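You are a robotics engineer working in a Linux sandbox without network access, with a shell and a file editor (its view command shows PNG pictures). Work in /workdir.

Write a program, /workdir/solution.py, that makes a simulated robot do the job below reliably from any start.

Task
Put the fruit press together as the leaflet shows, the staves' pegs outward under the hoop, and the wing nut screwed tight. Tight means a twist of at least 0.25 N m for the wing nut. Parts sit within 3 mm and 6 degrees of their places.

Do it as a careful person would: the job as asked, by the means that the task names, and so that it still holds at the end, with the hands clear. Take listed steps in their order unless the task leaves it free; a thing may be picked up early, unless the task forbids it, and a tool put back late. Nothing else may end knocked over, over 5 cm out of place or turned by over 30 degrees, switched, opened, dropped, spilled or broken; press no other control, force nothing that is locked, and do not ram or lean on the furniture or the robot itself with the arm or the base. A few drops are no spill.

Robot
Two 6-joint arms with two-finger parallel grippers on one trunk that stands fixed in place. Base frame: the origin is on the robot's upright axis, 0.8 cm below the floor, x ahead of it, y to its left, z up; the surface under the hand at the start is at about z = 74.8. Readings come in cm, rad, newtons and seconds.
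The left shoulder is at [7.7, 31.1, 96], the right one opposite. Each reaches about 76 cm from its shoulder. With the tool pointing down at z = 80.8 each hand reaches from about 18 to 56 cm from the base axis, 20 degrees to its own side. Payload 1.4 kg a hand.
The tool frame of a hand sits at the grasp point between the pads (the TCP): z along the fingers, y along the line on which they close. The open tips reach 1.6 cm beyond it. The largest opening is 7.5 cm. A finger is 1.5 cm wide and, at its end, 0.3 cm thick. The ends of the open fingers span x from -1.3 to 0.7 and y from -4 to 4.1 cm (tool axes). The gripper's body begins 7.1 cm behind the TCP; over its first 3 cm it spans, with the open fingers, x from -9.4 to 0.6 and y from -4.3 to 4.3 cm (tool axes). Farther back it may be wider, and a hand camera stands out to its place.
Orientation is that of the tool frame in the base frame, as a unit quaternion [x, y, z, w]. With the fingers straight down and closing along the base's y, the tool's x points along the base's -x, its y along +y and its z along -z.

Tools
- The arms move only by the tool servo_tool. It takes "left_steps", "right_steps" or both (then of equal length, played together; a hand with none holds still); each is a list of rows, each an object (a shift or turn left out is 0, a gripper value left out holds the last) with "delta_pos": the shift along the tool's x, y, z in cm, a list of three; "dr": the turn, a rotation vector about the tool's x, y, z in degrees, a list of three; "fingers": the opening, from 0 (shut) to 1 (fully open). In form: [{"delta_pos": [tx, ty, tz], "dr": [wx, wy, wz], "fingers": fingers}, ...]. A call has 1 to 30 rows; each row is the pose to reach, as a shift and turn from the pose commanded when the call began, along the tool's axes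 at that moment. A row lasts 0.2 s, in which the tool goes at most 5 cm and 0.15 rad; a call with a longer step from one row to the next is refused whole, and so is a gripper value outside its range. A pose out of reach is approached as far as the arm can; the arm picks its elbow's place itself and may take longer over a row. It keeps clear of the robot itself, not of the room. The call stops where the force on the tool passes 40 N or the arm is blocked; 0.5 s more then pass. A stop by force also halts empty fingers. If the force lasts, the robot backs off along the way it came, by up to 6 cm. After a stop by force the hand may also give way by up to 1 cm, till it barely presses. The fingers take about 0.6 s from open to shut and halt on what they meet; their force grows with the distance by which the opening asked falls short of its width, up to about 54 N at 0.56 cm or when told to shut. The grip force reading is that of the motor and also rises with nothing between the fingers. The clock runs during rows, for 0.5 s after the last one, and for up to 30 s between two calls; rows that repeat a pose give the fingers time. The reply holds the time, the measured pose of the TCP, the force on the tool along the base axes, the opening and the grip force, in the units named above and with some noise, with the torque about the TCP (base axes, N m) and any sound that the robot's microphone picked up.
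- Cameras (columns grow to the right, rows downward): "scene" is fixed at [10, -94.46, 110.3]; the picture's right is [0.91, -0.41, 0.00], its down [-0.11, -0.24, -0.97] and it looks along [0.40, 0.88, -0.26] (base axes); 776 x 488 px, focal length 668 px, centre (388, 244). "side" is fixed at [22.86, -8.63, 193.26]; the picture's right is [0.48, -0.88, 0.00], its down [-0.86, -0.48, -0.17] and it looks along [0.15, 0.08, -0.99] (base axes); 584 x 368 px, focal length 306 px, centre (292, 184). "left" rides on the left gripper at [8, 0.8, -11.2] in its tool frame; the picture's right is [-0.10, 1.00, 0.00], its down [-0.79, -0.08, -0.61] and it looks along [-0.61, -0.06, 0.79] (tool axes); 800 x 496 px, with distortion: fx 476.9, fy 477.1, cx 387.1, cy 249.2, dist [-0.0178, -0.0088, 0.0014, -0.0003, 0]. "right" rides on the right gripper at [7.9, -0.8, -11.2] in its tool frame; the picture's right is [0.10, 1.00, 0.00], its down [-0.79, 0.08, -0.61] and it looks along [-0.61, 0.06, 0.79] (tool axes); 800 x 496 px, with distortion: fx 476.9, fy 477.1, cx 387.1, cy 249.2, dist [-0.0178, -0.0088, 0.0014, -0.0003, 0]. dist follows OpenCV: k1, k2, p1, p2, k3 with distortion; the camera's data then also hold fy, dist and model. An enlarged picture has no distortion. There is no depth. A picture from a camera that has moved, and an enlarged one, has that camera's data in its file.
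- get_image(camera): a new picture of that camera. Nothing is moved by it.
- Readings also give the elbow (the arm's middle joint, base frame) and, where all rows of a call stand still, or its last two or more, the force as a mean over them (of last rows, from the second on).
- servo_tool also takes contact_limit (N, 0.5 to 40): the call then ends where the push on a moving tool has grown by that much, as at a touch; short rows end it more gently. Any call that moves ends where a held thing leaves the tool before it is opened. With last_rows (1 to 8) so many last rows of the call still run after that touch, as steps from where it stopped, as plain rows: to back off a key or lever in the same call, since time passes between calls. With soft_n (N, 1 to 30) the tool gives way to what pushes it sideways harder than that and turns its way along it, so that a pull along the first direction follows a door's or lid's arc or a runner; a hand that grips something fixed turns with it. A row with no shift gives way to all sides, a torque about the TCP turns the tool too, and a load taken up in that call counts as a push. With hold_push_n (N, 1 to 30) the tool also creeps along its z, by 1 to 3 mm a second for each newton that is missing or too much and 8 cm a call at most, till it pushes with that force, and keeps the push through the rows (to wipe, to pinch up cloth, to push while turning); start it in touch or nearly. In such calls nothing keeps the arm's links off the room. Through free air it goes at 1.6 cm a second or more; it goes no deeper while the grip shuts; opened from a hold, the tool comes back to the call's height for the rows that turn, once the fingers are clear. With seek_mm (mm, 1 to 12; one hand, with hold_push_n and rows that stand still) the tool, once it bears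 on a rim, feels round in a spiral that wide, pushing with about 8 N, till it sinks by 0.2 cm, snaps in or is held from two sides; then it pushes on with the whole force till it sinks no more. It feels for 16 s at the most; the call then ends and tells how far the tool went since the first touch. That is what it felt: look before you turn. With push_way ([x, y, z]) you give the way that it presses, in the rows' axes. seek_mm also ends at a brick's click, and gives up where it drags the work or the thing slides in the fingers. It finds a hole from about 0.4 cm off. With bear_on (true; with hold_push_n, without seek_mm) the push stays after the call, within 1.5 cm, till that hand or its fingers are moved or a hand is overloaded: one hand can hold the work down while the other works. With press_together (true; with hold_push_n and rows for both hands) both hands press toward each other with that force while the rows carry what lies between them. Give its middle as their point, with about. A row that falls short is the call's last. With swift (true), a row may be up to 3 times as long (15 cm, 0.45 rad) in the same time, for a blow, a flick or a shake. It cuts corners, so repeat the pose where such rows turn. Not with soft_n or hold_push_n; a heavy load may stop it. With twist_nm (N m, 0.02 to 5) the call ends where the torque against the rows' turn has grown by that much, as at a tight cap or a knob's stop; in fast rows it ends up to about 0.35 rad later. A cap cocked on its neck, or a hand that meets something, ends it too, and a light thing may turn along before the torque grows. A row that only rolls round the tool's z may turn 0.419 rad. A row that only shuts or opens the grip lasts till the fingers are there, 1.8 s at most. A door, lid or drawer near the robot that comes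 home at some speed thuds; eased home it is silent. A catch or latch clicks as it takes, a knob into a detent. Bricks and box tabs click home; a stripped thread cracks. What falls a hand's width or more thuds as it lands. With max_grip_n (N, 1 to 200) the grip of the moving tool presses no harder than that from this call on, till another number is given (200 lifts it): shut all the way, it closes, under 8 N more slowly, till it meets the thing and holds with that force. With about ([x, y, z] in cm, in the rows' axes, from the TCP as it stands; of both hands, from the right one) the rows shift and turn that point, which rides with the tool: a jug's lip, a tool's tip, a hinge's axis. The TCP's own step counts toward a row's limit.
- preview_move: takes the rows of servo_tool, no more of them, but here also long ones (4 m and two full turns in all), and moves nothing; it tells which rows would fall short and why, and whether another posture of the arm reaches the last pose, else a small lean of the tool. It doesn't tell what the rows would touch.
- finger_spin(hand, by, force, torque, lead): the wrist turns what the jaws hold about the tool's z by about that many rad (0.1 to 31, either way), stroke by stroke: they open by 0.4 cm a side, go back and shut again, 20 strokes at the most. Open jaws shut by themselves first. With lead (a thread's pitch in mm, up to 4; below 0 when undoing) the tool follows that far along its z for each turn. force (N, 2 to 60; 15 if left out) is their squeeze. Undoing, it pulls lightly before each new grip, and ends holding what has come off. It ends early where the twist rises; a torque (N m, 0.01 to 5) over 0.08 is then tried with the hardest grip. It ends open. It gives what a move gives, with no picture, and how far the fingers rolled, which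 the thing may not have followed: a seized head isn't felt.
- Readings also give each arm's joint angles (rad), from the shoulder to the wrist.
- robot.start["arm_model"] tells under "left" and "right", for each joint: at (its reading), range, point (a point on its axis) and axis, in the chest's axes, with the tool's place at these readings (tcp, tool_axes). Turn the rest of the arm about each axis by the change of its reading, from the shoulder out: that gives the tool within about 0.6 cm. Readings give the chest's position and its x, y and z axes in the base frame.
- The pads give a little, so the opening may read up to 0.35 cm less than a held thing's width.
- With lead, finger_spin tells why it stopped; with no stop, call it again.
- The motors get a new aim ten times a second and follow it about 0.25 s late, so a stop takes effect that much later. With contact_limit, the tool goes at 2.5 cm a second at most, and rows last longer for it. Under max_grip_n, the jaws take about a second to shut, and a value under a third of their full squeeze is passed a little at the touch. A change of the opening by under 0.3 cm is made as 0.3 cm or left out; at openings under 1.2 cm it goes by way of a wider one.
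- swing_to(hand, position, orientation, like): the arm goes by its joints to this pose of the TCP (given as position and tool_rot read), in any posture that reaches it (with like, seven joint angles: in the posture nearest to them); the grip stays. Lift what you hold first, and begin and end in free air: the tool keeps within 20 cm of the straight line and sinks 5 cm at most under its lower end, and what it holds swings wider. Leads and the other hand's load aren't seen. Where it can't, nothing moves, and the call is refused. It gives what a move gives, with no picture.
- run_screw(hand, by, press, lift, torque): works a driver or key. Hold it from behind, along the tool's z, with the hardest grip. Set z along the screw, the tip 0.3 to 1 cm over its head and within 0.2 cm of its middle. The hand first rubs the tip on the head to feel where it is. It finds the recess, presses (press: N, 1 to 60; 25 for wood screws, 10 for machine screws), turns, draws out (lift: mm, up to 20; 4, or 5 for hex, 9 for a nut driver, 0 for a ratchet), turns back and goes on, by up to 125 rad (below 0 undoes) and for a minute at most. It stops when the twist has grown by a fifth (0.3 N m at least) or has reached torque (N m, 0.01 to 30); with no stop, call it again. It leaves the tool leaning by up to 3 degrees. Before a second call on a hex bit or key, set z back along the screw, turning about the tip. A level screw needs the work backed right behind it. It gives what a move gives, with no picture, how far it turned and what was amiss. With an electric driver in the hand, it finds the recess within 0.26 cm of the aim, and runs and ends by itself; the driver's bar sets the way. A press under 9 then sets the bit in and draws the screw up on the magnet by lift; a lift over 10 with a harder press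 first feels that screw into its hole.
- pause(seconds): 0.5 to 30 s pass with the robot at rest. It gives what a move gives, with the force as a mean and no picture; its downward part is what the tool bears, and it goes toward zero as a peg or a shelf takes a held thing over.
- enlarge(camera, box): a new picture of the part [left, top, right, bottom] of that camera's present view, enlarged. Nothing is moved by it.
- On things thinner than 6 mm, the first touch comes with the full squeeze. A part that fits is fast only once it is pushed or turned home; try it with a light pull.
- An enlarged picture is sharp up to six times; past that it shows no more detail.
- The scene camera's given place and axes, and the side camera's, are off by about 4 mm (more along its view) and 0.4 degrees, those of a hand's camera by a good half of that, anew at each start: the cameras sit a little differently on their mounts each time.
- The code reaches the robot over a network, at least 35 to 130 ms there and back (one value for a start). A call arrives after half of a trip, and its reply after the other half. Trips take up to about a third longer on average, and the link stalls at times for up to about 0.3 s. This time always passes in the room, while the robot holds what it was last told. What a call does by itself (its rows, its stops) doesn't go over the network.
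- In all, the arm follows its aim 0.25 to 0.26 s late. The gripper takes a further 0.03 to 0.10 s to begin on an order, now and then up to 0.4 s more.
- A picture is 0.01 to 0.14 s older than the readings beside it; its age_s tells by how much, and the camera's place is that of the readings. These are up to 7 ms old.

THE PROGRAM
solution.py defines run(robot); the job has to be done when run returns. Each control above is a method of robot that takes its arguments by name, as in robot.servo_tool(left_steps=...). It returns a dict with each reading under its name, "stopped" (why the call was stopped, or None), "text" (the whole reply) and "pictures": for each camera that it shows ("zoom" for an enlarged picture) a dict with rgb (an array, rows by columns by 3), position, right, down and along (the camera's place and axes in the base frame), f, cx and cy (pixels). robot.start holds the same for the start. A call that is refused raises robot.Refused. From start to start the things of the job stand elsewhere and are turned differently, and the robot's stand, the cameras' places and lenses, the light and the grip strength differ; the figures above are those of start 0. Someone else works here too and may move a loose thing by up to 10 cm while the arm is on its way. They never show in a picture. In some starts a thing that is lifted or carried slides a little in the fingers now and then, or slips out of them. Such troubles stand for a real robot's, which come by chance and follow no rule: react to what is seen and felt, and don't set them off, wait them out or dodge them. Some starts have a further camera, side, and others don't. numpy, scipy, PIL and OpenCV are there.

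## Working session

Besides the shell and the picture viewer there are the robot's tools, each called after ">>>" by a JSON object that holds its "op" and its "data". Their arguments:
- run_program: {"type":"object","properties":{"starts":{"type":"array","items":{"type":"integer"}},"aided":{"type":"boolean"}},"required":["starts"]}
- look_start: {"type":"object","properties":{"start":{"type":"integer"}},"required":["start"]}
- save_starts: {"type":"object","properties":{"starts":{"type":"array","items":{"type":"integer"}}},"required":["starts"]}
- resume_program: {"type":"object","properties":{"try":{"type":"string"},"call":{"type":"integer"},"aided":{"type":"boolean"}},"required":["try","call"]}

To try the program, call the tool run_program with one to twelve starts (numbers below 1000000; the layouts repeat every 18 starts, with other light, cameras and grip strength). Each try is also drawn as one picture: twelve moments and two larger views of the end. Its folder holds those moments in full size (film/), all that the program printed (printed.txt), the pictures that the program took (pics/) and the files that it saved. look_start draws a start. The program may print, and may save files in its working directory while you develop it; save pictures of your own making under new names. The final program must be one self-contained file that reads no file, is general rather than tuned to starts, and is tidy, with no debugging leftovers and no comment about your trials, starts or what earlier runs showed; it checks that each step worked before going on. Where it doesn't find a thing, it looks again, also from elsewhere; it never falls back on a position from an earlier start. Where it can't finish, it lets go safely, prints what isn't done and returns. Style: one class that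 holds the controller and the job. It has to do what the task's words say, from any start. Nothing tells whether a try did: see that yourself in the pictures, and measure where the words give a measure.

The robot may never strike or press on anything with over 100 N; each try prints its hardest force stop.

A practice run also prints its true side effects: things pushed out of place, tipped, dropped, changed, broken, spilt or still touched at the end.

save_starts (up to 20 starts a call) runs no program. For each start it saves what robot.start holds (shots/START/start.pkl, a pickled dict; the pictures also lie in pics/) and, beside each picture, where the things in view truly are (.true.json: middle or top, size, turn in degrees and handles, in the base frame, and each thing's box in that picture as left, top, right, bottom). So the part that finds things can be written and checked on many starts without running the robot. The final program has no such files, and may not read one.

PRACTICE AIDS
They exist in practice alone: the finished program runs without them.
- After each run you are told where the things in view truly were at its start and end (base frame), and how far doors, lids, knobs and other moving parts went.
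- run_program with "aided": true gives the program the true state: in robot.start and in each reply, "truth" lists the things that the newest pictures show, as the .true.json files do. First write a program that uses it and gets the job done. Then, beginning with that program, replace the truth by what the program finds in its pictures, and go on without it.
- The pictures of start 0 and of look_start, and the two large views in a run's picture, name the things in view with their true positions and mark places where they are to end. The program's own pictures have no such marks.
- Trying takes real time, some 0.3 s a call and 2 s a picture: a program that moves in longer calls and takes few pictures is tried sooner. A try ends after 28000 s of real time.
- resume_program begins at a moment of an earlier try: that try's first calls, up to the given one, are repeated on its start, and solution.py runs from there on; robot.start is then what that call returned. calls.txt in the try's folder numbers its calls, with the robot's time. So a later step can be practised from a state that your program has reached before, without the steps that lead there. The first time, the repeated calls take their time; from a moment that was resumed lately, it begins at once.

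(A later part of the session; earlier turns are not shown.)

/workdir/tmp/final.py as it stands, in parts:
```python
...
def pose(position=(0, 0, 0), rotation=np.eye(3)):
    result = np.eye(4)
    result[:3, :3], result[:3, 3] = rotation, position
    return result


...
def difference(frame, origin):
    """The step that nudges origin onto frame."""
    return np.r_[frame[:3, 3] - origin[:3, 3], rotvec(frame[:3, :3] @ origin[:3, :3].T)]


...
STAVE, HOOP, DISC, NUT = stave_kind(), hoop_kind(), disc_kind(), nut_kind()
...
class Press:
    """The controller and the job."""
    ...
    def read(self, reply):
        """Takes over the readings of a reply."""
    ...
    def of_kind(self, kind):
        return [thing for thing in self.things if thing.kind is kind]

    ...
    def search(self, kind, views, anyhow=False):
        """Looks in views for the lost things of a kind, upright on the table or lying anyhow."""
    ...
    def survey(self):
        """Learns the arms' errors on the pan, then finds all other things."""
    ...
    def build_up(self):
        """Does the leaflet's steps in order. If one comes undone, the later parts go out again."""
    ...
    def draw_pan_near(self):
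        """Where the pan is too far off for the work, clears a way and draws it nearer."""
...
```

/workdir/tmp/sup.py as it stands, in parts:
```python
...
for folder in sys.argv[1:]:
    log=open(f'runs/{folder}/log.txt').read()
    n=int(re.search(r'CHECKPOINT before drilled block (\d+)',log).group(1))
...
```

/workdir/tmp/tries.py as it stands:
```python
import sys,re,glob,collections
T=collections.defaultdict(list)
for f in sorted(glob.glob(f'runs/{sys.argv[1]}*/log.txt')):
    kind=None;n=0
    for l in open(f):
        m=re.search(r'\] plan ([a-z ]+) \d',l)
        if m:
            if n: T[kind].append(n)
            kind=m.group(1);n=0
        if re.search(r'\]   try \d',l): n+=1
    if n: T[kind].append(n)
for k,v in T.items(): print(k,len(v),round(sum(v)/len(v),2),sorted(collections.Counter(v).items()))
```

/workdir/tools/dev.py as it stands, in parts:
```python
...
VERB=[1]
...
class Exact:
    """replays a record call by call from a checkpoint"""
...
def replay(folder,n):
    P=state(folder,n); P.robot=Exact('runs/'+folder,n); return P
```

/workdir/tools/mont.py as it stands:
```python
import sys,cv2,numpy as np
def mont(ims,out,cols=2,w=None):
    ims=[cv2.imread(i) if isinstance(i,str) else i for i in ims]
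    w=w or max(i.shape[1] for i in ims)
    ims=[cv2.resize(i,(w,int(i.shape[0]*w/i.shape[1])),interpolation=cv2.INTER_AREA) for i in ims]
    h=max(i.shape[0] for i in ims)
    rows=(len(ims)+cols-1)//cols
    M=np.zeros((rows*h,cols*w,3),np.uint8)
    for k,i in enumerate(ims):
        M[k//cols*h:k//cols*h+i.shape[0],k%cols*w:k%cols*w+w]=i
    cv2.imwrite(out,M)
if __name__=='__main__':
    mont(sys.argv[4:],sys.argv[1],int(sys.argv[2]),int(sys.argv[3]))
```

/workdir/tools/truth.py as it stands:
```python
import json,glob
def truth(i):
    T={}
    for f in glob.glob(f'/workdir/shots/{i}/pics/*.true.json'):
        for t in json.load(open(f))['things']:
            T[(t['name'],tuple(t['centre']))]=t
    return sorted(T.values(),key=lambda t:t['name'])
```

```bash
cd /workdir && python3 tmp/tries.py 066; ./lg 066_start287 165 | awk -F'[][|]' '$2>=717 && $2<=1075' | cut -c1-165
```

```text
half plate 17 1.24 [(1, 14), (2, 2), (3, 1)]
beech block 16 1.0 [(1, 16)]
drilled block 9 1.11 [(1, 8), (2, 1)]
stave 66 1.48 [(1, 47), (2, 13), (3, 3), (4, 2), (8, 1)]
hoop 8 1.0 [(1, 8)]
disc 8 1.25 [(1, 6), (2, 2)]
wing nut 8 1.25 [(1, 6), (2, 2)]
[717|407|260] CHECKPOINT look 407
[717|407|264]   found [ 61.8 -13.    1.9] [-0.01 -0.    1.  ] [0.86 1.08]
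[717|407|264] LOOK FOR hoop [64. 48.  0.] 2
[736|416|269] CHECKPOINT look 416
[736|416|273]   found [63.9 47.9  1.4] [ 0.01 -0.    1.  ] [0.69 0.96]
[736|416|273] plan drilled block 13.9 [('r', [62.0, -13.0], 40, 3.4), ('r', [39.0, -5.0], 40, 3.4), ('l', [39.0, -5.0], 0, 3.4), ('l', [40.0, 17.0], 0, 3.4)]
[762|424|275]   in hand [-0.   -0.02  0.14  0.3   0.36 -0.33]
[765|426|276]   in hand [-0.01 -0.03  0.15  0.42  0.35 -0.24]
[774|432|277] plan drilled block 4.7 [('l', [39.0, -5.0], 0, 3.4), ('l', [40.0, 17.0], 0, 3.4)]
[790|441|279]   in hand [-0.21  0.01 -0.02 -0.38  0.12  0.18]
[795|443|280]   in hand [-0.21  0.01 -0.03 -0.39  0.41  0.28]
[797|447|283]   refit drilled block 0.49 0.78 [-0.  -0.1  0.2  0.1 -0.   0.2]
[797|447|286]   refit beech block 0.62 0.88 [-0.   0.2  0.2  0.8 -0.2 -0.3]
[809|452|289]   try 0 aim [0. 0.] hover [ 0.22 -0.05  7.08] -> [ 0.12 -0.01  6.65  0.29  0.02 -0.15] [3.9, -4.0, 12.0]
[820|461|292]   try 1 aim [-0.05  0.  ] hover [-0.03 -0.01  6.98] -> [-0.05  0.08  5.64 -0.02  0.2   0.13] [-0.3, -0.3, 0.9]
[823|462|292]   down 0 [ 0.08 -0.13  0.1  -0.39  0.46 -0.16] [1.0, -1.2, 7.0]
[828|468|295]   LEFT drilled block [-0.11  0.04  0.06  1.2   0.33  0.12]
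[828|468|295] UNDO drilled block for beech block
[828|468|295] plan drilled block 4.5 [('l', [40.0, 17.0], 1, 3.4), ('l', [34.0, -4.0], 0, 3.4)]
[837|474|297]   in hand [-0.08 -0.01  0.17  0.57 -0.34  0.23]
[841|476|298]   in hand [-0.07 -0.02  0.18  0.88 -0.56  0.24]
[849|482|299] plan drilled block 4.5 [('l', [33.0, -4.0], 0, 3.4), ('l', [40.0, 17.0], 0, 3.4)]
[858|489|301]   in hand [ 0.01 -0.    0.14 -0.55  0.07  0.07]
[862|491|302]   in hand [ 0.    0.01  0.14 -0.7   0.23  0.08]
[870|498|305]   try 0 aim [0. 0.] hover [0.03 0.03 7.1 ] -> [ 0.08 -0.01  5.75  0.07  0.14 -0.32] [-0.2, 1.1, 1.7]
[873|499|305]   down 0 [-0.06 -0.03  0.    0.    0.07  0.11] [0.7, -0.5, 5.6]
[878|505|308]   LEFT drilled block [-0.08 -0.05  0.03  1.12  0.29 -0.05]
[878|505|308] CHECKPOINT before stave 505
[878|505|308] plan stave 5.3 [('l', [46.0, 41.0], 0, 1.0), ('l', [46.0, 15.0], 0, 1.0)]
[884|507|309]   peg 0.3 -0.14 1.43
[890|511|310]   in hand [ 0.06 -0.   -0.08 -0.19  0.19 -0.13]
[895|513|311]   in hand [ 0.08 -0.   -0.12 -0.15  0.18 -0.11]
[907|522|314]   try 0 aim [-0.  0.] hover [ 0.09 -0.    1.84] -> [ 0.05 -0.03  0.53 -0.21 -0.05  0.08] [-0.8, 0.1, 0.8]
[909|523|314]   down 0 [-0.07  0.02  0.04 -0.12  0.09 -0.07] [1.2, -1.6, 5.0]
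[914|529|317]   peg 0.82 -0.11 1.93
[914|529|317]   LEFT stave [-0.02 -0.04  0.11 -0.34 -0.46 -0.04]
[914|529|317] plan stave 5.8 [('l', [50.0, 36.0], 20, 1.0), ('l', [46.0, 19.0], 20, 1.0)]
[921|531|318]   peg 0.48 -0.11 1.58
[927|535|319]   in hand [ 0.   -0.02 -0.14  0.3   0.22  0.04]
[930|537|320]   in hand [ 0.02 -0.02 -0.17  0.27  0.21  0.04]
[930|540|323] LOOK FOR pan [40. 17.  0.] 2
[940|548|328] CHECKPOINT look 548
[940|548|332]   found [40.2 17.   0.4] [-0.01 -0.    1.  ] [0.77 0.63]
[940|548|332] PUT ASIDE stave
[965|556|333]   peg 0.37 -0.13 1.5
[965|556|333] plan stave 5.7 [('l', [52.0, 31.0], 20, 1.0), ('l', [46.0, 19.0], 20, 1.0)]
[968|558|334]   peg 0.35 -0.12 1.47
[975|562|335]   in hand [ 0.05 -0.01  0.15  0.17  0.47 -0.17]
[978|564|336]   in hand [ 0.05 -0.01  0.16  0.09  0.56 -0.13]
[981|568|339]   refit drilled block 0.62 0.81 [-0.  -0.3 -0.1  0.1 -0.7 22.7]
[993|573|342]   try 0 aim [-0.  0.] hover [-0.   -0.05  1.74] -> [ 0.08 -0.01  0.5  -0.13  0.03 -0.13] [0.8, -0.2, 2.0]
[994|574|342]   down 0 [-0.13  0.18 -0.17 -0.05 -0.02  0.24] [1.5, -0.6, 4.9]
[1000|580|345]   peg 0.41 0.0 1.4
[1000|580|345]   LEFT stave [ 0.02 -0.03 -0.14  0.14 -0.44  0.19]
[1000|580|345] UNDO stave for drilled block
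[1000|580|345] plan stave 5.9 [('l', [46.0, 15.0], 0, 1.0), ('l', [48.0, 40.0], 0, 1.0)]
[1005|582|346]   peg 0.33 0.04 1.29
[1011|586|347]   in hand [-0.13  0.01  0.18 -0.24  0.32  0.15]
[1017|589|348]   in hand [-0.12  0.    0.16 -0.12  0.43  0.01]
[1026|595|349]   peg 0.36 -0.14 1.5
[1026|595|349] UNDO stave for drilled block
[1026|595|349] plan stave 4.6 [('l', [46.0, 19.0], 0, 1.0), ('l', [48.0, 34.0], 0, 1.0)]
[1031|597|350]   peg 0.43 -0.04 1.48
[1038|601|351]   in hand [ 0.02 -0.02  0.06  0.31  0.1   0.07]
[1041|603|352]   in hand [-0.02 -0.02  0.1   0.29  0.43  0.06]
[1050|609|353]   peg 0.43 -0.15 1.58
[1050|609|353] mend block [-0.03 -0.22 -0.19  1.17 -0.08 22.64]
[1057|616|357]   centre [-0.06 -0.12 -0.13  0.99 -0.39 22.64] [0.4, -1.6, 3.6]
[1064|622|360]   centre [-0.06  0.03  0.02 -0.29  0.16  0.33] [-0.6, 0.0, -2.5]
[1069|628|363] plan stave 5.5 [('l', [48.0, 34.0], 1, 1.0), ('l', [46.0, 19.0], 0, 1.0)]
[1075|630|364]   peg 0.41 -0.15 1.56
```

```bash
cd /workdir && awk -F'[][|]' '$2>=914 && $2<=981' runs/066_start287/log.txt | grep -v "follow\|settle\|route" | cut -c1-150 | head -70; python3 tools/mont.py tmp/a.jpg 3 520 runs/066_start287/dbg/{315,316,317,321,322,323,324,337,339}.jpg
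```

```text
[914|529|314]    fits [('pan', 0.81, 0.19), ('sta', 0.49, 0.33), ('hoo', 0.3, 0.12)]
[914|529|315]    fits [('pan', 0.86, 0.3)]
[914|529|316]    fits [('pan', 0.28, 0.29), ('rac', 0.18, 0.09), ('sta', 0.43, 0.37), ('sta', 0.46, 0.25), ('sta', 0.36, 0.11)]
[914|529|317]   watch stave 0.7 1.6
[914|529|317]   peg 0.82 -0.11 1.93
[914|529|317]   LEFT stave [-0.02 -0.04  0.11 -0.34 -0.46 -0.04]
[914|529|317] plan stave 5.8 [('l', [50.0, 36.0], 20, 1.0), ('l', [46.0, 19.0], 20, 1.0)]
[921|531|317]    fits [('pan', 0.77, 0.06), ('lea', 0.38, 0.21), ('sta', 0.33, 0.15)]
[921|531|318]   watch stave 0.87 0.56
[921|531|318]   peg 0.48 -0.11 1.58
[925|533|318]   gripped 0.9 1.0 58.0
[927|535|318]    fits [('pan', 0.79, 0.06), ('lea', 0.42, 0.25), ('sta', 0.4, 0.13)]
[927|535|319]   watch stave 0.9 0.56
[927|535|319]   in hand [ 0.   -0.02 -0.14  0.3   0.22  0.04]
[930|537|319]    fits [('pan', 0.68, 0.08)]
[930|537|320]   watch stave 0.82 0.56
[930|537|320]   in hand [ 0.02 -0.02 -0.17  0.27  0.21  0.04]
[930|540|320]    fits [('pan', 0.68, 0.09)]
[930|540|321]    fits [('hoo', 0.47, 0.5), ('pan', 0.84, 0.14)]
[930|540|322]    fits [('pan', 0.26, 0.26), ('rac', 0.18, 0.08), ('sta', 0.42, 0.37)]
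[930|540|323]   watch stave 0.78 1.47
[930|540|323] LOOK FOR pan [40. 17.  0.] 2
[933|542|323]    fits []
[937|544|324]    fits [('sta', 0.49, 0.82), ('rac', 0.27, 0.12)]
[940|546|325]    fits [('sta', 0.41, 0.36), ('sta', 0.09, 0.14), ('rac', 0.16, 0.02)]
[940|547|326]    fits [('rac', 0.16, 0.15), ('sta', 0.31, 0.73), ('sta', 0.04, 0.21)]
[940|548|327]    fits []
[940|548|328] CHECKPOINT look 548
[940|548|328]   guess pan [40.3 17.1  0.2] -66 [-0.  0.  1.] 0.77 0.63 0.02
[940|548|328]    fits [('pan', 0.75, 0.28), ('rac', 0.19, 0.08), ('sta', 0.49, 0.36)]
[933|548|329]    fits [('pan', 0.74, 0.34), ('lea', 0.29, 0.25)]
[940|548|330]    fits [('pan', 0.74, 0.33), ('sta', 0.34, 0.13), ('rac', 0.47, 0.02)]
[937|548|331]    fits [('pan', 0.81, 0.3), ('sta', 0.48, 0.79), ('rac', 0.17, 0.12)]
[940|548|332]   found [40.2 17.   0.4] [-0.01 -0.    1.  ] [0.77 0.63]
[940|548|332] PUT ASIDE stave
[965|556|332]    fits [('pan', 0.52, 0.01)]
[965|556|333]   watch stave 0.86 0.57
[965|556|333]   peg 0.37 -0.13 1.5
[965|556|333] plan stave 5.7 [('l', [52.0, 31.0], 20, 1.0), ('l', [46.0, 19.0], 20, 1.0)]
[968|558|333]    fits [('pan', 0.53, 0.01)]
[968|558|334]   watch stave 0.88 0.55
[968|558|334]   peg 0.35 -0.12 1.47
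[973|560|334]   gripped 0.9 1.0 58.0
[975|562|334]    fits [('pan', 0.51, 0.01)]
[975|562|335]   watch stave 0.87 0.57
[975|562|335]   in hand [ 0.05 -0.01  0.15  0.17  0.47 -0.17]
[978|564|335]    fits [('pan', 0.54, 0.08)]
[978|564|336]   watch stave 0.8 0.58
[978|564|336]   in hand [ 0.05 -0.01  0.16  0.09  0.56 -0.13]
[981|568|336]    fits [('pan', 0.46, 0.08), ('lea', 0.4, 0.3)]
[981|568|337]    fits [('pan', 0.37, 0.24), ('rac', 0.28, 0.09)]
[981|568|338]    fits [('pan', 0.78, 0.3), ('rac', 0.19, 0.08), ('sta', 0.46, 0.35), ('sta', 0.41, 0.2)]
[981|568|339]   watch stave 0.72 0.79
[981|568|339]   refit drilled block 0.62 0.81 [-0.  -0.3 -0.1  0.1 -0.7 22.7]
[981|568|339]    fits [('pan', 0.45, 0.07), ('lea', 0.29, 0.3)]
[981|568|340]    fits [('pan', 0.38, 0.24), ('rac', 0.25, 0.09)]
[981|568|341]    fits [('pan', 0.79, 0.29), ('rac', 0.19, 0.08), ('sta', 0.46, 0.36), ('sta', 0.41, 0.2)]
```

View /workdir/tmp/a.jpg

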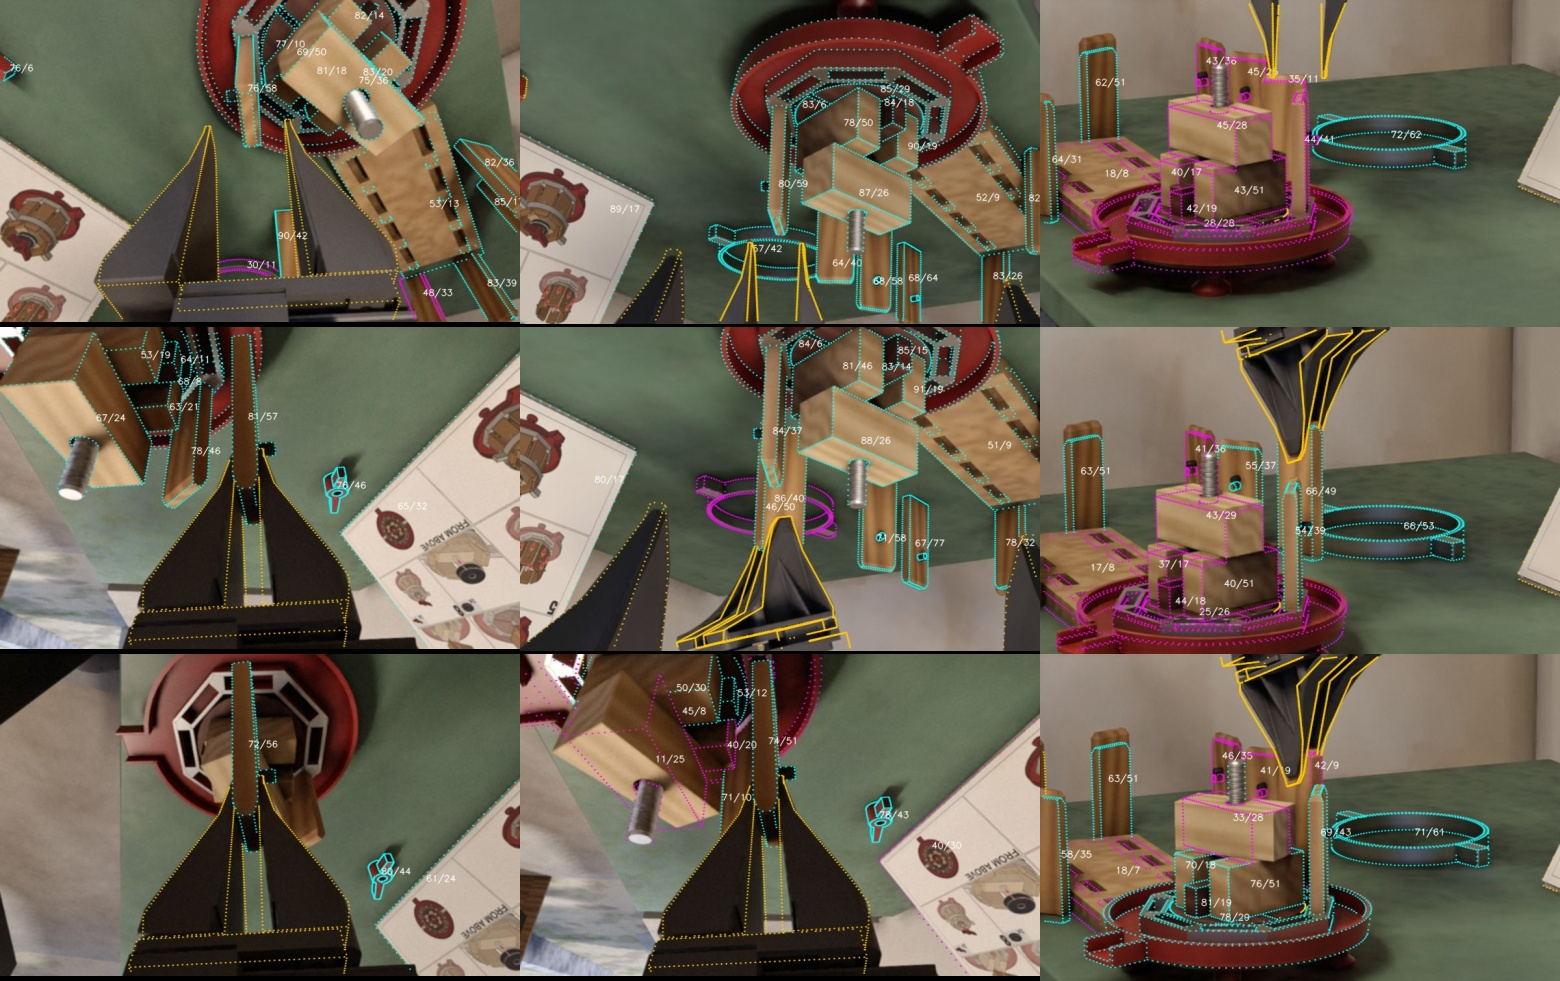

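```bash
cd /workdir && cat > tmp/t.py <<'E'
from dev import *
import re
VERB[0]=0
folder='066_start287'
log=open(f'runs/{folder}/log.txt').read()
n=int(re.search(r'CHECKPOINT after survey (\d+)',log).group(1))
P=replay(folder,n); c0=P.cameras['scene'].pose.copy(); k=[0]
def dbg(view):
    k[0]+=1
    cam=[k for k,v in P.cameras.items() if v is view.camera][0]
    if cam in('scene','side') or 380<P.robot.n<420:
        h=P.of_kind(HOOP)[0]
        f=lambda t: '%.2f/%.2f'%(t.fit.support,t.fit.weight) if t.fit and not t.lost else '    -    '
        print(P.robot.n,cam[:2],'pan',f(P.pan),P.pan.pose[:3,3].round(2),'hoop',f(h),h.pose[:3,3].round(2),'rack',f(P.things[1]),(difference(P.cameras['scene'].pose,c0)*[1,1,1,57,57,57]).round(2))
P.debug=dbg
kp=P.keep
def keep(name,*a):
    if name=='before stave': raise TimeoutError
P.keep=keep
try: P.draw_pan_near(); P.build_up()
except (AssertionError,TimeoutError) as e: print('end',e)
E
./py tmp/t.py | cut -c1-170
```

```text
pan [50. 16.] shift [-10.   0.   0.] 43.0 [214.]
drag [('l', [50.0, 16.0], 60, 1.2), ('l', [40.0, 16.0], 60, 1.2)]
pan [40. 17.] shift [0. 0. 0.] 27.0 [27.]
LOOK FOR half plate [35. -0.  0.] 1
153 sc pan 0.29/0.44 [40.21 16.93  0.03] hoop 0.31/0.70 [63.85 47.7   0.88] rack 0.17/0.09 [-0.02  0.05 -0.04  0.01 -0.01 -0.01]
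154 si pan 0.87/0.50 [40.22 16.93  0.03] hoop     -     [63.85 47.7   0.88] rack     -     [-0.02  0.05 -0.04  0.01 -0.01 -0.01]
154 sc pan 0.30/0.45 [40.21 16.92  0.03] hoop 0.31/0.70 [63.85 47.69  0.88] rack 0.17/0.10 [-0.04  0.04 -0.11  0.02 -0.03 -0.01]
  found [36.7 -2.8  1.3] [ 0.   -0.01  1.  ] [0.78 1.08]
169 sc pan 0.26/0.38 [40.23 16.94  0.04] hoop 0.19/0.64 [63.84 47.71  0.87] rack 0.18/0.10 [-0.2  -0.13 -0.72  0.2  -0.19 -0.02]
183 sc pan 0.29/0.39 [40.23 16.94  0.04] hoop 0.18/0.64 [63.84 47.71  0.87] rack 0.17/0.10 [-0.2  -0.11 -0.74  0.2  -0.2  -0.02]
183 sc pan 0.28/0.40 [40.23 16.94  0.04] hoop 0.18/0.64 [63.84 47.71  0.87] rack 0.18/0.10 [-0.2  -0.1  -0.76  0.2  -0.21 -0.02]
196 sc pan 0.26/0.39 [40.23 16.94  0.04] hoop 0.19/0.64 [63.84 47.71  0.87] rack 0.15/0.09 [-0.19 -0.09 -0.78  0.2  -0.22 -0.02]
205 sc pan 0.27/0.39 [40.23 16.94  0.04] hoop 0.19/0.65 [63.84 47.71  0.87] rack 0.16/0.10 [-0.19 -0.07 -0.79  0.21 -0.23 -0.02]
217 sc pan 0.26/0.39 [40.22 16.94  0.04] hoop 0.18/0.64 [63.84 47.71  0.87] rack 0.13/0.10 [-0.19 -0.06 -0.79  0.21 -0.23 -0.02]
230 sc pan 0.29/0.41 [40.22 16.94  0.04] hoop 0.17/0.63 [63.84 47.71  0.87] rack 0.15/0.10 [-0.19 -0.05 -0.8   0.21 -0.24 -0.02]
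246 sc pan 0.27/0.34 [40.22 16.94  0.04] hoop 0.15/0.56 [63.84 47.71  0.87] rack 0.16/0.08 [-0.18 -0.07 -0.78  0.2  -0.23 -0.01]
246 sc pan 0.27/0.34 [40.22 16.94  0.04] hoop 0.15/0.56 [63.84 47.71  0.87] rack 0.17/0.08 [-0.18 -0.07 -0.79  0.21 -0.23 -0.01]
255 sc pan 0.29/0.34 [40.22 16.94  0.04] hoop 0.15/0.57 [63.84 47.71  0.87] rack 0.13/0.09 [-0.18 -0.05 -0.81  0.21 -0.24 -0.01]
285 sc pan 0.28/0.35 [40.23 16.94  0.04] hoop 0.17/0.65 [63.84 47.72  0.87] rack 0.15/0.09 [-0.17 -0.07 -0.82  0.21 -0.24 -0.01]
291 sc pan 0.28/0.34 [40.23 16.94  0.04] hoop 0.16/0.64 [63.84 47.72  0.87] rack 0.15/0.10 [-0.17 -0.07 -0.82  0.21 -0.24 -0.01]
297 sc pan 0.28/0.34 [40.23 16.94  0.05] hoop 0.19/0.63 [63.84 47.72  0.87] rack 0.15/0.10 [-0.16 -0.08 -0.82  0.21 -0.24 -0.01]
303 sc pan 0.28/0.34 [40.23 16.94  0.05] hoop 0.17/0.64 [63.84 47.72  0.87] rack 0.16/0.10 [-0.16 -0.08 -0.82  0.21 -0.24 -0.01]
307 sc pan 0.28/0.34 [40.23 16.94  0.05] hoop 0.17/0.65 [63.84 47.72  0.87] rack 0.16/0.10 [-0.16 -0.09 -0.82  0.21 -0.24 -0.01]
315 sc pan 0.28/0.34 [40.23 16.94  0.05] hoop 0.18/0.64 [63.84 47.72  0.87] rack 0.15/0.09 [-0.16 -0.09 -0.82  0.21 -0.24 -0.  ]
326 sc pan 0.30/0.22 [40.22 16.94  0.05] hoop 0.15/0.48 [63.84 47.72  0.87] rack 0.10/0.04 [-0.16 -0.09 -0.81  0.21 -0.24 -0.  ]
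344 sc pan 0.29/0.34 [40.23 16.93  0.05] hoop 0.17/0.58 [63.84 47.72  0.87] rack 0.16/0.09 [-0.14 -0.09 -0.8   0.2  -0.24  0.  ]
353 sc pan 0.28/0.33 [40.23 16.93  0.05] hoop 0.16/0.58 [63.84 47.72  0.86] rack 0.19/0.08 [-0.14 -0.08 -0.81  0.2  -0.25  0.  ]
359 sc pan 0.27/0.33 [40.23 16.93  0.05] hoop 0.16/0.59 [63.84 47.72  0.86] rack 0.15/0.08 [-0.14 -0.07 -0.81  0.21 -0.26  0.  ]
363 sc pan 0.28/0.33 [40.23 16.93  0.05] hoop 0.16/0.58 [63.84 47.72  0.86] rack 0.16/0.08 [-0.14 -0.06 -0.82  0.21 -0.26  0.  ]
369 sc pan 0.27/0.33 [40.23 16.93  0.05] hoop 0.16/0.58 [63.84 47.72  0.87] rack 0.16/0.08 [-0.14 -0.05 -0.83  0.21 -0.27  0.  ]
nudge drilled block [ 1.8 -0.6  0.  -0.   0.  -1. ] [ 0.48  1.09  1.57 -0.59  1.73 -0.99]
LOOK FOR drilled block [69. -9.  1.] 0
381 ri pan     -     [40.23 16.93  0.05] hoop     -     [63.84 47.72  0.87] rack     -     [-0.14 -0.06 -0.82  0.2  -0.27  0.  ]
383 ri pan     -     [40.23 16.93  0.05] hoop     -     [63.84 47.72  0.87] rack     -     [-0.14 -0.06 -0.82  0.2  -0.27  0.01]
385 ri pan 0.87/0.09 [40.23 16.93  0.05] hoop 0.59/0.62 [63.84 47.72  0.87] rack     -     [-0.14 -0.06 -0.82  0.2  -0.27  0.01]
386 sc pan     -     [40.23 16.93  0.05] hoop 0.24/0.44 [63.84 47.72  0.86] rack     -     [-0.15 -0.1  -1.04  0.28 -0.26  0.  ]
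387 si pan     -     [40.23 16.93  0.05] hoop     -     [63.84 47.72  0.86] rack     -     [-0.15 -0.1  -1.04  0.28 -0.26  0.  ]
387 sc pan     -     [40.23 16.93  0.05] hoop 0.23/0.44 [63.84 47.72  0.86] rack     -     [-0.15 -0.1  -1.07  0.29 -0.26  0.  ]
387 ri pan 0.89/0.08 [40.23 16.93  0.05] hoop 0.58/0.62 [63.84 47.73  0.86] rack     -     [-0.14 -0.08 -1.08  0.3  -0.26  0.  ]
387 ri pan     -     [40.23 16.93  0.05] hoop     -     [63.84 47.72  0.86] rack     -     [-0.15 -0.09 -1.1   0.3  -0.27 -0.  ]
387 si pan     -     [40.23 16.93  0.05] hoop     -     [63.84 47.72  0.86] rack     -     [-0.17 -0.08 -1.11  0.3  -0.27 -0.01]
  found [70.1 -9.4  1.9] [0.01 0.   1.  ] [0.86 1.24]
tow drilled block 6.9 [('r', [70.0, -9.0], 47, 5.152577541373049), ('r', [60.0, -13.0], 47, 5.152577541373049)]
389 ri pan     -     [40.23 16.93  0.05] hoop     -     [63.84 47.72  0.86] rack     -     [-0.17 -0.09 -1.12  0.31 -0.27 -0.01]
LOOK FOR drilled block [ 59. -13.   1.] 0
400 ri pan     -     [40.23 16.93  0.05] hoop     -     [63.84 47.72  0.86] rack     -     [-0.17 -0.09 -1.12  0.31 -0.27 -0.01]
403 ri pan 0.87/0.04 [40.23 16.93  0.05] hoop     -     [63.84 47.72  0.86] rack     -     [-0.16 -0.09 -1.13  0.31 -0.27 -0.01]
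405 ri pan 0.51/0.05 [40.23 16.93  0.05] hoop     -     [63.84 47.72  0.86] rack     -     [-0.17 -0.09 -1.13  0.31 -0.27 -0.01]
406 sc pan 0.38/0.14 [40.23 16.93  0.05] hoop 0.26/0.70 [63.84 47.72  0.86] rack     -     [-0.16 -0.09 -1.14  0.31 -0.26 -0.01]
407 si pan     -     [40.23 16.93  0.05] hoop     -     [63.84 47.72  0.86] rack     -     [-0.16 -0.09 -1.14  0.31 -0.26 -0.01]
407 sc pan 0.38/0.14 [40.23 16.93  0.05] hoop 0.26/0.70 [63.84 47.72  0.86] rack     -     [-0.17 -0.08 -1.14  0.31 -0.26 -0.01]
407 ri pan 0.49/0.05 [40.23 16.93  0.05] hoop     -     [63.84 47.72  0.86] rack     -     [-0.16 -0.09 -1.16  0.32 -0.26 -0.  ]
407 ri pan 0.83/0.04 [40.23 16.93  0.05] hoop     -     [63.84 47.72  0.86] rack     -     [-0.16 -0.09 -1.16  0.32 -0.26 -0.  ]
407 ri pan     -     [40.23 16.93  0.05] hoop     -     [63.84 47.72  0.86] rack     -     [-0.16 -0.09 -1.17  0.32 -0.27 -0.  ]
  found [ 61.8 -13.    1.9] [-0.01 -0.    1.  ] [0.86 1.08]
LOOK FOR hoop [64. 48.  0.] 2
410 le pan 0.63/0.02 [40.23 16.93  0.05] hoop     -     [63.84 47.72  0.86] rack 0.49/0.04 [-0.16 -0.1  -1.18  0.33 -0.27 -0.  ]
412 le pan     -     [40.23 16.93  0.05] hoop     -     [63.84 47.72  0.86] rack     -     [-0.16 -0.1  -1.17  0.32 -0.27 -0.  ]
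414 le pan     -     [40.23 16.93  0.05] hoop     -     [63.84 47.72  0.86] rack 0.56/0.04 [-0.17 -0.1  -1.17  0.32 -0.27 -0.01]
415 sc pan 0.30/0.29 [40.23 16.93  0.05] hoop     -     [63.84 47.72  0.86] rack 0.15/0.03 [-0.16 -0.1  -1.17  0.32 -0.26 -0.01]
416 si pan     -     [40.23 16.93  0.05] hoop     -     [63.84 47.73  0.86] rack 0.92/0.03 [-0.16 -0.1  -1.17  0.32 -0.26 -0.  ]
416 sc pan 0.31/0.29 [40.22 16.9   0.05] hoop 0.80/0.66 [64.01 48.14  1.38] rack 0.15/0.03 [-0.18 -0.1  -1.06  0.29 -0.23 -0.01]
416 le pan     -     [40.22 16.9   0.05] hoop 0.68/0.73 [64.01 48.15  1.37] rack     -     [-0.18 -0.1  -1.06  0.29 -0.23 -0.01]
416 le pan     -     [40.22 16.9   0.05] hoop 0.47/0.66 [64.01 48.15  1.37] rack 0.55/0.04 [-0.18 -0.1  -1.06  0.29 -0.23 -0.01]
416 le pan 0.63/0.02 [40.22 16.91  0.05] hoop 0.67/0.59 [63.92 47.94  1.4 ] rack 0.48/0.04 [-0.15 -0.09 -1.02  0.28 -0.22 -0.01]
  found [63.9 47.9  1.4] [ 0.01 -0.    1.  ] [0.69 0.96]
447 sc pan 0.41/0.05 [40.22 16.91  0.05] hoop 0.68/0.65 [63.9  47.92  1.38] rack 0.22/0.06 [-0.12 -0.08 -1.    0.27 -0.21 -0.  ]
447 sc pan 0.42/0.05 [40.22 16.91  0.05] hoop 0.69/0.65 [63.9  47.91  1.38] rack 0.22/0.06 [-0.11 -0.07 -0.99  0.27 -0.21  0.  ]
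447 sc pan 0.42/0.05 [40.22 16.91  0.05] hoop 0.70/0.64 [63.9  47.9   1.39] rack 0.24/0.06 [-0.1  -0.06 -0.98  0.26 -0.2   0.  ]
455 sc pan 0.34/0.08 [40.22 16.91  0.05] hoop 0.70/0.65 [63.89 47.89  1.39] rack 0.20/0.07 [-0.09 -0.05 -0.97  0.26 -0.2   0.01]
468 sc pan 0.26/0.32 [40.22 16.92  0.05] hoop 0.71/0.65 [63.89 47.87  1.39] rack 0.20/0.08 [-0.09 -0.06 -0.95  0.25 -0.19  0.01]
UNDO drilled block for beech block
495 sc pan 0.41/0.05 [40.24 16.92  0.05] hoop 0.69/0.64 [63.89 47.87  1.39] rack 0.18/0.06 [-0.02 -0.06 -0.94  0.25 -0.19  0.03]
505 sc pan 0.26/0.32 [40.24 16.92  0.05] hoop 0.71/0.64 [63.88 47.85  1.39] rack 0.17/0.08 [-0.02 -0.06 -0.92  0.24 -0.18  0.03]
end 
```

```bash
cd /workdir && cat > tmp/t.py <<'E'
from dev import *
import re
VERB[0]=0
folder=sys.argv[1]
R=Exact('runs/'+folder,0); P=Press(R); c0=P.cameras['scene'].pose.copy(); k=[0]
def dbg(view):
    k[0]+=1
    cam=[k for k,v in P.cameras.items() if v is view.camera][0]
    if cam in('scene',):
        h=P.of_kind(HOOP)[0]
        f=lambda t: '%.2f/%.2f'%(t.fit.support,t.fit.weight) if t.fit and not t.lost else '    -    '
        print(k[0],P.robot.n,cam[:2],'pan',f(P.pan),P.pan.pose[:3,3].round(2),'hoop',f(h),'rack',f(P.things[1]),'lea',f(P.things[2]),(difference(P.cameras['scene'].pose,c0)*[1,1,1,57,57,57]).round(2),(np.sqrt(P.doubt.diagonal()[P.cameras['scene'].slot])*[1,1,1,57,57,57]).round(2))
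P.debug=dbg
P.survey()
E
./py tmp/t.py 066_start287 | cut -c1-210; grep -n "LOOK FOR half" -A12 runs/066_start287/log.txt | grep fits | cut -c1-200
```

```text
1 0 sc pan     -     [0. 0. 0.] hoop     -     rack     -     lea     -     [0. 0. 0. 0. 0. 0.] [0.6  0.6  1.   0.46 0.46 0.46]
2 0 sc pan 0.58/0.42 [52.06 21.48 -0.  ] hoop     -     rack     -     lea     -     [ 0.02  0.04  1.71 -0.28  0.41 -0.02] [0.59 0.59 0.54 0.2  0.23 0.42]
3 5 sc pan 0.59/0.43 [52.03 20.43 -0.  ] hoop     -     rack     -     lea     -     [ 0.02  0.08  2.51 -0.72  0.38 -0.08] [0.59 0.59 0.28 0.09 0.1  0.41]
4 5 sc pan 0.26/0.45 [50.52 16.01 -0.  ] hoop     -     rack     -     lea     -     [ 0.02  0.08  2.45 -0.7   0.38 -0.08] [0.59 0.59 0.28 0.09 0.1  0.41]
7 9 sc pan 0.25/0.44 [50.44 16.34 -0.  ] hoop     -     rack     -     lea     -     [ 0.04  0.23  2.28 -0.65  0.36 -0.03] [0.54 0.48 0.27 0.09 0.1  0.29]
8 9 sc pan 0.27/0.44 [50.45 16.37 -0.  ] hoop     -     rack     -     lea     -     [ 0.02  0.2   2.22 -0.64  0.35 -0.03] [0.54 0.46 0.27 0.09 0.1  0.28]
11 13 sc pan 0.26/0.44 [50.31 16.36 -0.  ] hoop     -     rack     -     lea     -     [-0.01  0.17  2.22 -0.64  0.35  0.01] [0.54 0.45 0.27 0.09 0.1  0.28]
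12 13 sc pan 0.24/0.44 [50.33 16.42 -0.  ] hoop     -     rack     -     lea     -     [-0.04  0.1   2.17 -0.63  0.35  0.02] [0.53 0.44 0.27 0.09 0.1  0.27]
15 18 sc pan 0.27/0.44 [50.34 16.26 -0.  ] hoop     -     rack     -     lea     -     [-0.06 -0.01  2.17 -0.63  0.35 -0.  ] [0.53 0.43 0.27 0.09 0.1  0.27]
16 18 sc pan 0.28/0.45 [50.34 16.25 -0.  ] hoop     -     rack     -     lea     -     [-0.06  0.01  2.12 -0.62  0.34 -0.  ] [0.53 0.42 0.26 0.09 0.1  0.27]
19 22 sc pan 0.24/0.44 [50.31 16.2  -0.  ] hoop     -     rack     -     lea     -     [-0.07 -0.04  2.11 -0.62  0.34  0.  ] [0.53 0.42 0.26 0.09 0.1  0.27]
20 22 sc pan 0.23/0.45 [50.31 16.2  -0.  ] hoop     -     rack     -     lea     -     [-0.07 -0.03  2.06 -0.61  0.34  0.  ] [0.53 0.42 0.26 0.09 0.1  0.27]
23 27 sc pan 0.24/0.44 [50.28 16.22 -0.  ] hoop     -     rack     -     lea     -     [-0.08 -0.02  2.06 -0.61  0.34  0.02] [0.53 0.41 0.26 0.09 0.1  0.26]
24 27 sc pan 0.25/0.45 [50.28 16.24 -0.  ] hoop     -     rack     -     lea     -     [-0.08 -0.03  2.02 -0.6   0.33  0.01] [0.53 0.41 0.26 0.09 0.1  0.26]
27 31 sc pan 0.23/0.45 [50.55 16.28 -0.  ] hoop     -     rack     -     lea     -     [ 0.    0.06  1.99 -0.59  0.33 -0.06] [0.53 0.39 0.26 0.09 0.1  0.25]
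28 31 sc pan 0.23/0.46 [50.55 16.28 -0.  ] hoop     -     rack     -     lea     -     [ 0.    0.05  1.95 -0.58  0.32 -0.06] [0.53 0.38 0.26 0.09 0.1  0.25]
31 35 sc pan 0.24/0.44 [50.55 16.31 -0.  ] hoop     -     rack     -     lea     -     [ 0.01  0.07  1.94 -0.58  0.33 -0.06] [0.53 0.38 0.26 0.09 0.1  0.25]
32 35 sc pan 0.24/0.44 [50.55 16.31 -0.  ] hoop     -     rack     -     lea     -     [ 0.    0.06  1.9  -0.57  0.32 -0.06] [0.52 0.38 0.26 0.09 0.1  0.25]
35 39 sc pan 0.24/0.45 [50.56 16.31 -0.  ] hoop     -     rack     -     lea     -     [ 0.    0.06  1.9  -0.57  0.32 -0.06] [0.52 0.38 0.26 0.09 0.1  0.25]
36 39 sc pan 0.25/0.45 [50.55 16.31 -0.  ] hoop     -     rack     -     lea     -     [ 0.01  0.07  1.85 -0.56  0.32 -0.06] [0.52 0.38 0.26 0.09 0.1  0.25]
39 43 sc pan 0.24/0.44 [50.51 16.36 -0.  ] hoop     -     rack     -     lea     -     [ 0.01  0.1   1.84 -0.56  0.32 -0.04] [0.52 0.37 0.26 0.09 0.1  0.25]
40 43 sc pan 0.22/0.45 [50.51 16.35 -0.  ] hoop     -     rack     -     lea     -     [ 0.01  0.11  1.79 -0.55  0.32 -0.04] [0.52 0.37 0.26 0.09 0.1  0.25]
59 82 sc pan 0.24/0.44 [50.38 16.46 -0.  ] hoop     -     rack     -     lea     -     [-0.01  0.16  1.77 -0.53  0.32  0.01] [0.52 0.37 0.26 0.09 0.1  0.25]
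60 83 sc pan 0.26/0.45 [50.38 16.46 -0.  ] hoop     -     rack     -     lea     -     [-0.01  0.16  1.77 -0.53  0.32  0.01] [0.52 0.37 0.26 0.09 0.1  0.25]
61 84 sc pan 0.21/0.45 [50.38 16.46 -0.  ] hoop     -     rack     -     lea     -     [-0.01  0.16  1.77 -0.53  0.32  0.01] [0.52 0.37 0.26 0.09 0.1  0.25]
91 87 sc pan 0.24/0.44 [50.37 16.45 -0.  ] hoop     -     rack     -     lea     -     [-0.01  0.15  1.76 -0.53  0.32  0.01] [0.52 0.37 0.26 0.09 0.1  0.25]
92 87 sc pan 0.25/0.45 [50.37 16.45 -0.  ] hoop     -     rack     -     lea     -     [-0.01  0.15  1.76 -0.53  0.32  0.01] [0.52 0.37 0.26 0.09 0.1  0.25]
93 87 sc pan 0.21/0.45 [50.37 16.45 -0.  ] hoop     -     rack     -     lea     -     [-0.01  0.15  1.76 -0.53  0.32  0.01] [0.52 0.37 0.26 0.09 0.1  0.25]
123 87 sc pan 0.24/0.44 [50.42 16.46  0.03] hoop 0.21/0.60 rack 0.26/0.11 lea 0.90/0.27 [ 0.35 -0.25  0.85 -0.24  0.41  0.16] [0.3  0.16 0.21 0.07 0.07 0.11]
124 87 sc pan 0.28/0.44 [50.41 16.46  0.03] hoop 0.30/0.61 rack 0.21/0.09 lea 0.81/0.50 [ 0.52 -0.33  0.69 -0.18  0.42  0.21] [0.28 0.13 0.19 0.06 0.07 0.1 ]
125 87 sc pan 0.22/0.44 [50.41 16.46  0.03] hoop 0.22/0.61 rack 0.24/0.11 lea     -     [ 0.61 -0.34  0.33 -0.1   0.32  0.26] [0.27 0.13 0.15 0.05 0.06 0.1 ]
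  peg -1.59 0.0 -1.59
380-[326|148|145]    fits [('pan', 0.81, 0.29)]
383-[330|150|146]    fits [('pan', 0.82, 0.3)]
386-[334|152|147]    fits [('pan', 0.82, 0.02)]
387-[334|153|148]    fits [('pan', 0.29, 0.44), ('hoo', 0.31, 0.7), ('hal', 0.28, 0.57), ('bee', 0.33, 0.76), ('bee', 0.33, 0.77), ('rac', 0.17, 0.09), ('sta', 0.48, 0.34), ('win', 0.35, 0.11)]
```

```bash
cd /workdir && grep "pan guess" runs/066_start287/log.txt | head -16 | cut -c1-150; python3 tools/mont.py tmp/a.jpg 3 520 runs/066_start287/dbg/{002,003,004,005,006,007}.jpg; for r in runs/06[56]_*; do echo -n "$(basename $r):$(grep -c 'pan guess' $r/log.txt) "; done
```

```text
[0|0|1]   pan guess (array([52.6, 22.4, -0.8]), np.float64(0.6)) [0. 0. 0.]
[11|5|3]   pan guess (array([50.5, 16. ,  1.3]), np.float64(0.74)) [52.  20.4 -0. ]
[21|9|7]   pan guess (array([50.5, 16.4,  1.2]), np.float64(0.73)) [50.4 16.3 -0. ]
[28|13|11]   pan guess (array([50.5, 16.8,  1. ]), np.float64(0.72)) [50.3 16.4 -0. ]
[40|18|15]   pan guess (array([50.3, 16.1,  1.2]), np.float64(0.75)) [50.3 16.3 -0. ]
[46|22|19]   pan guess (array([50.3, 16.1,  1.1]), np.float64(0.73)) [50.3 16.2 -0. ]
[56|27|23]   pan guess (array([50.2, 16.4,  1. ]), np.float64(0.74)) [50.3 16.2 -0. ]
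[64|31|27]   pan guess (array([50.6, 16.3,  1.1]), np.float64(0.76)) [50.6 16.3 -0. ]
[72|35|31]   pan guess (array([50.6, 16.4,  1. ]), np.float64(0.75)) [50.6 16.3 -0. ]
[78|39|35]   pan guess (array([50.5, 16.1,  1.1]), np.float64(0.78)) [50.6 16.3 -0. ]
[84|43|39]   pan guess (array([50.5, 16.2,  1.1]), np.float64(0.77)) [50.5 16.4 -0. ]
[256|119|134]   pan guess (array([40.2, 16.9,  0.1]), np.float64(0.86)) [40.2 16.9  0. ]
065_start272:1 065_start273:3 065_start274:2 065_start275:4 065_start276:1 065_start277:2 065_start278:2 065_start279:3 065_start280:2 065_start281:1 065_start282:1 065_start283:2 066_start284:4 066_start285:5 066_start286:6 066_start287:12 066_start288:2 066_start289:3 066_start294:4 066_start301:1 
```

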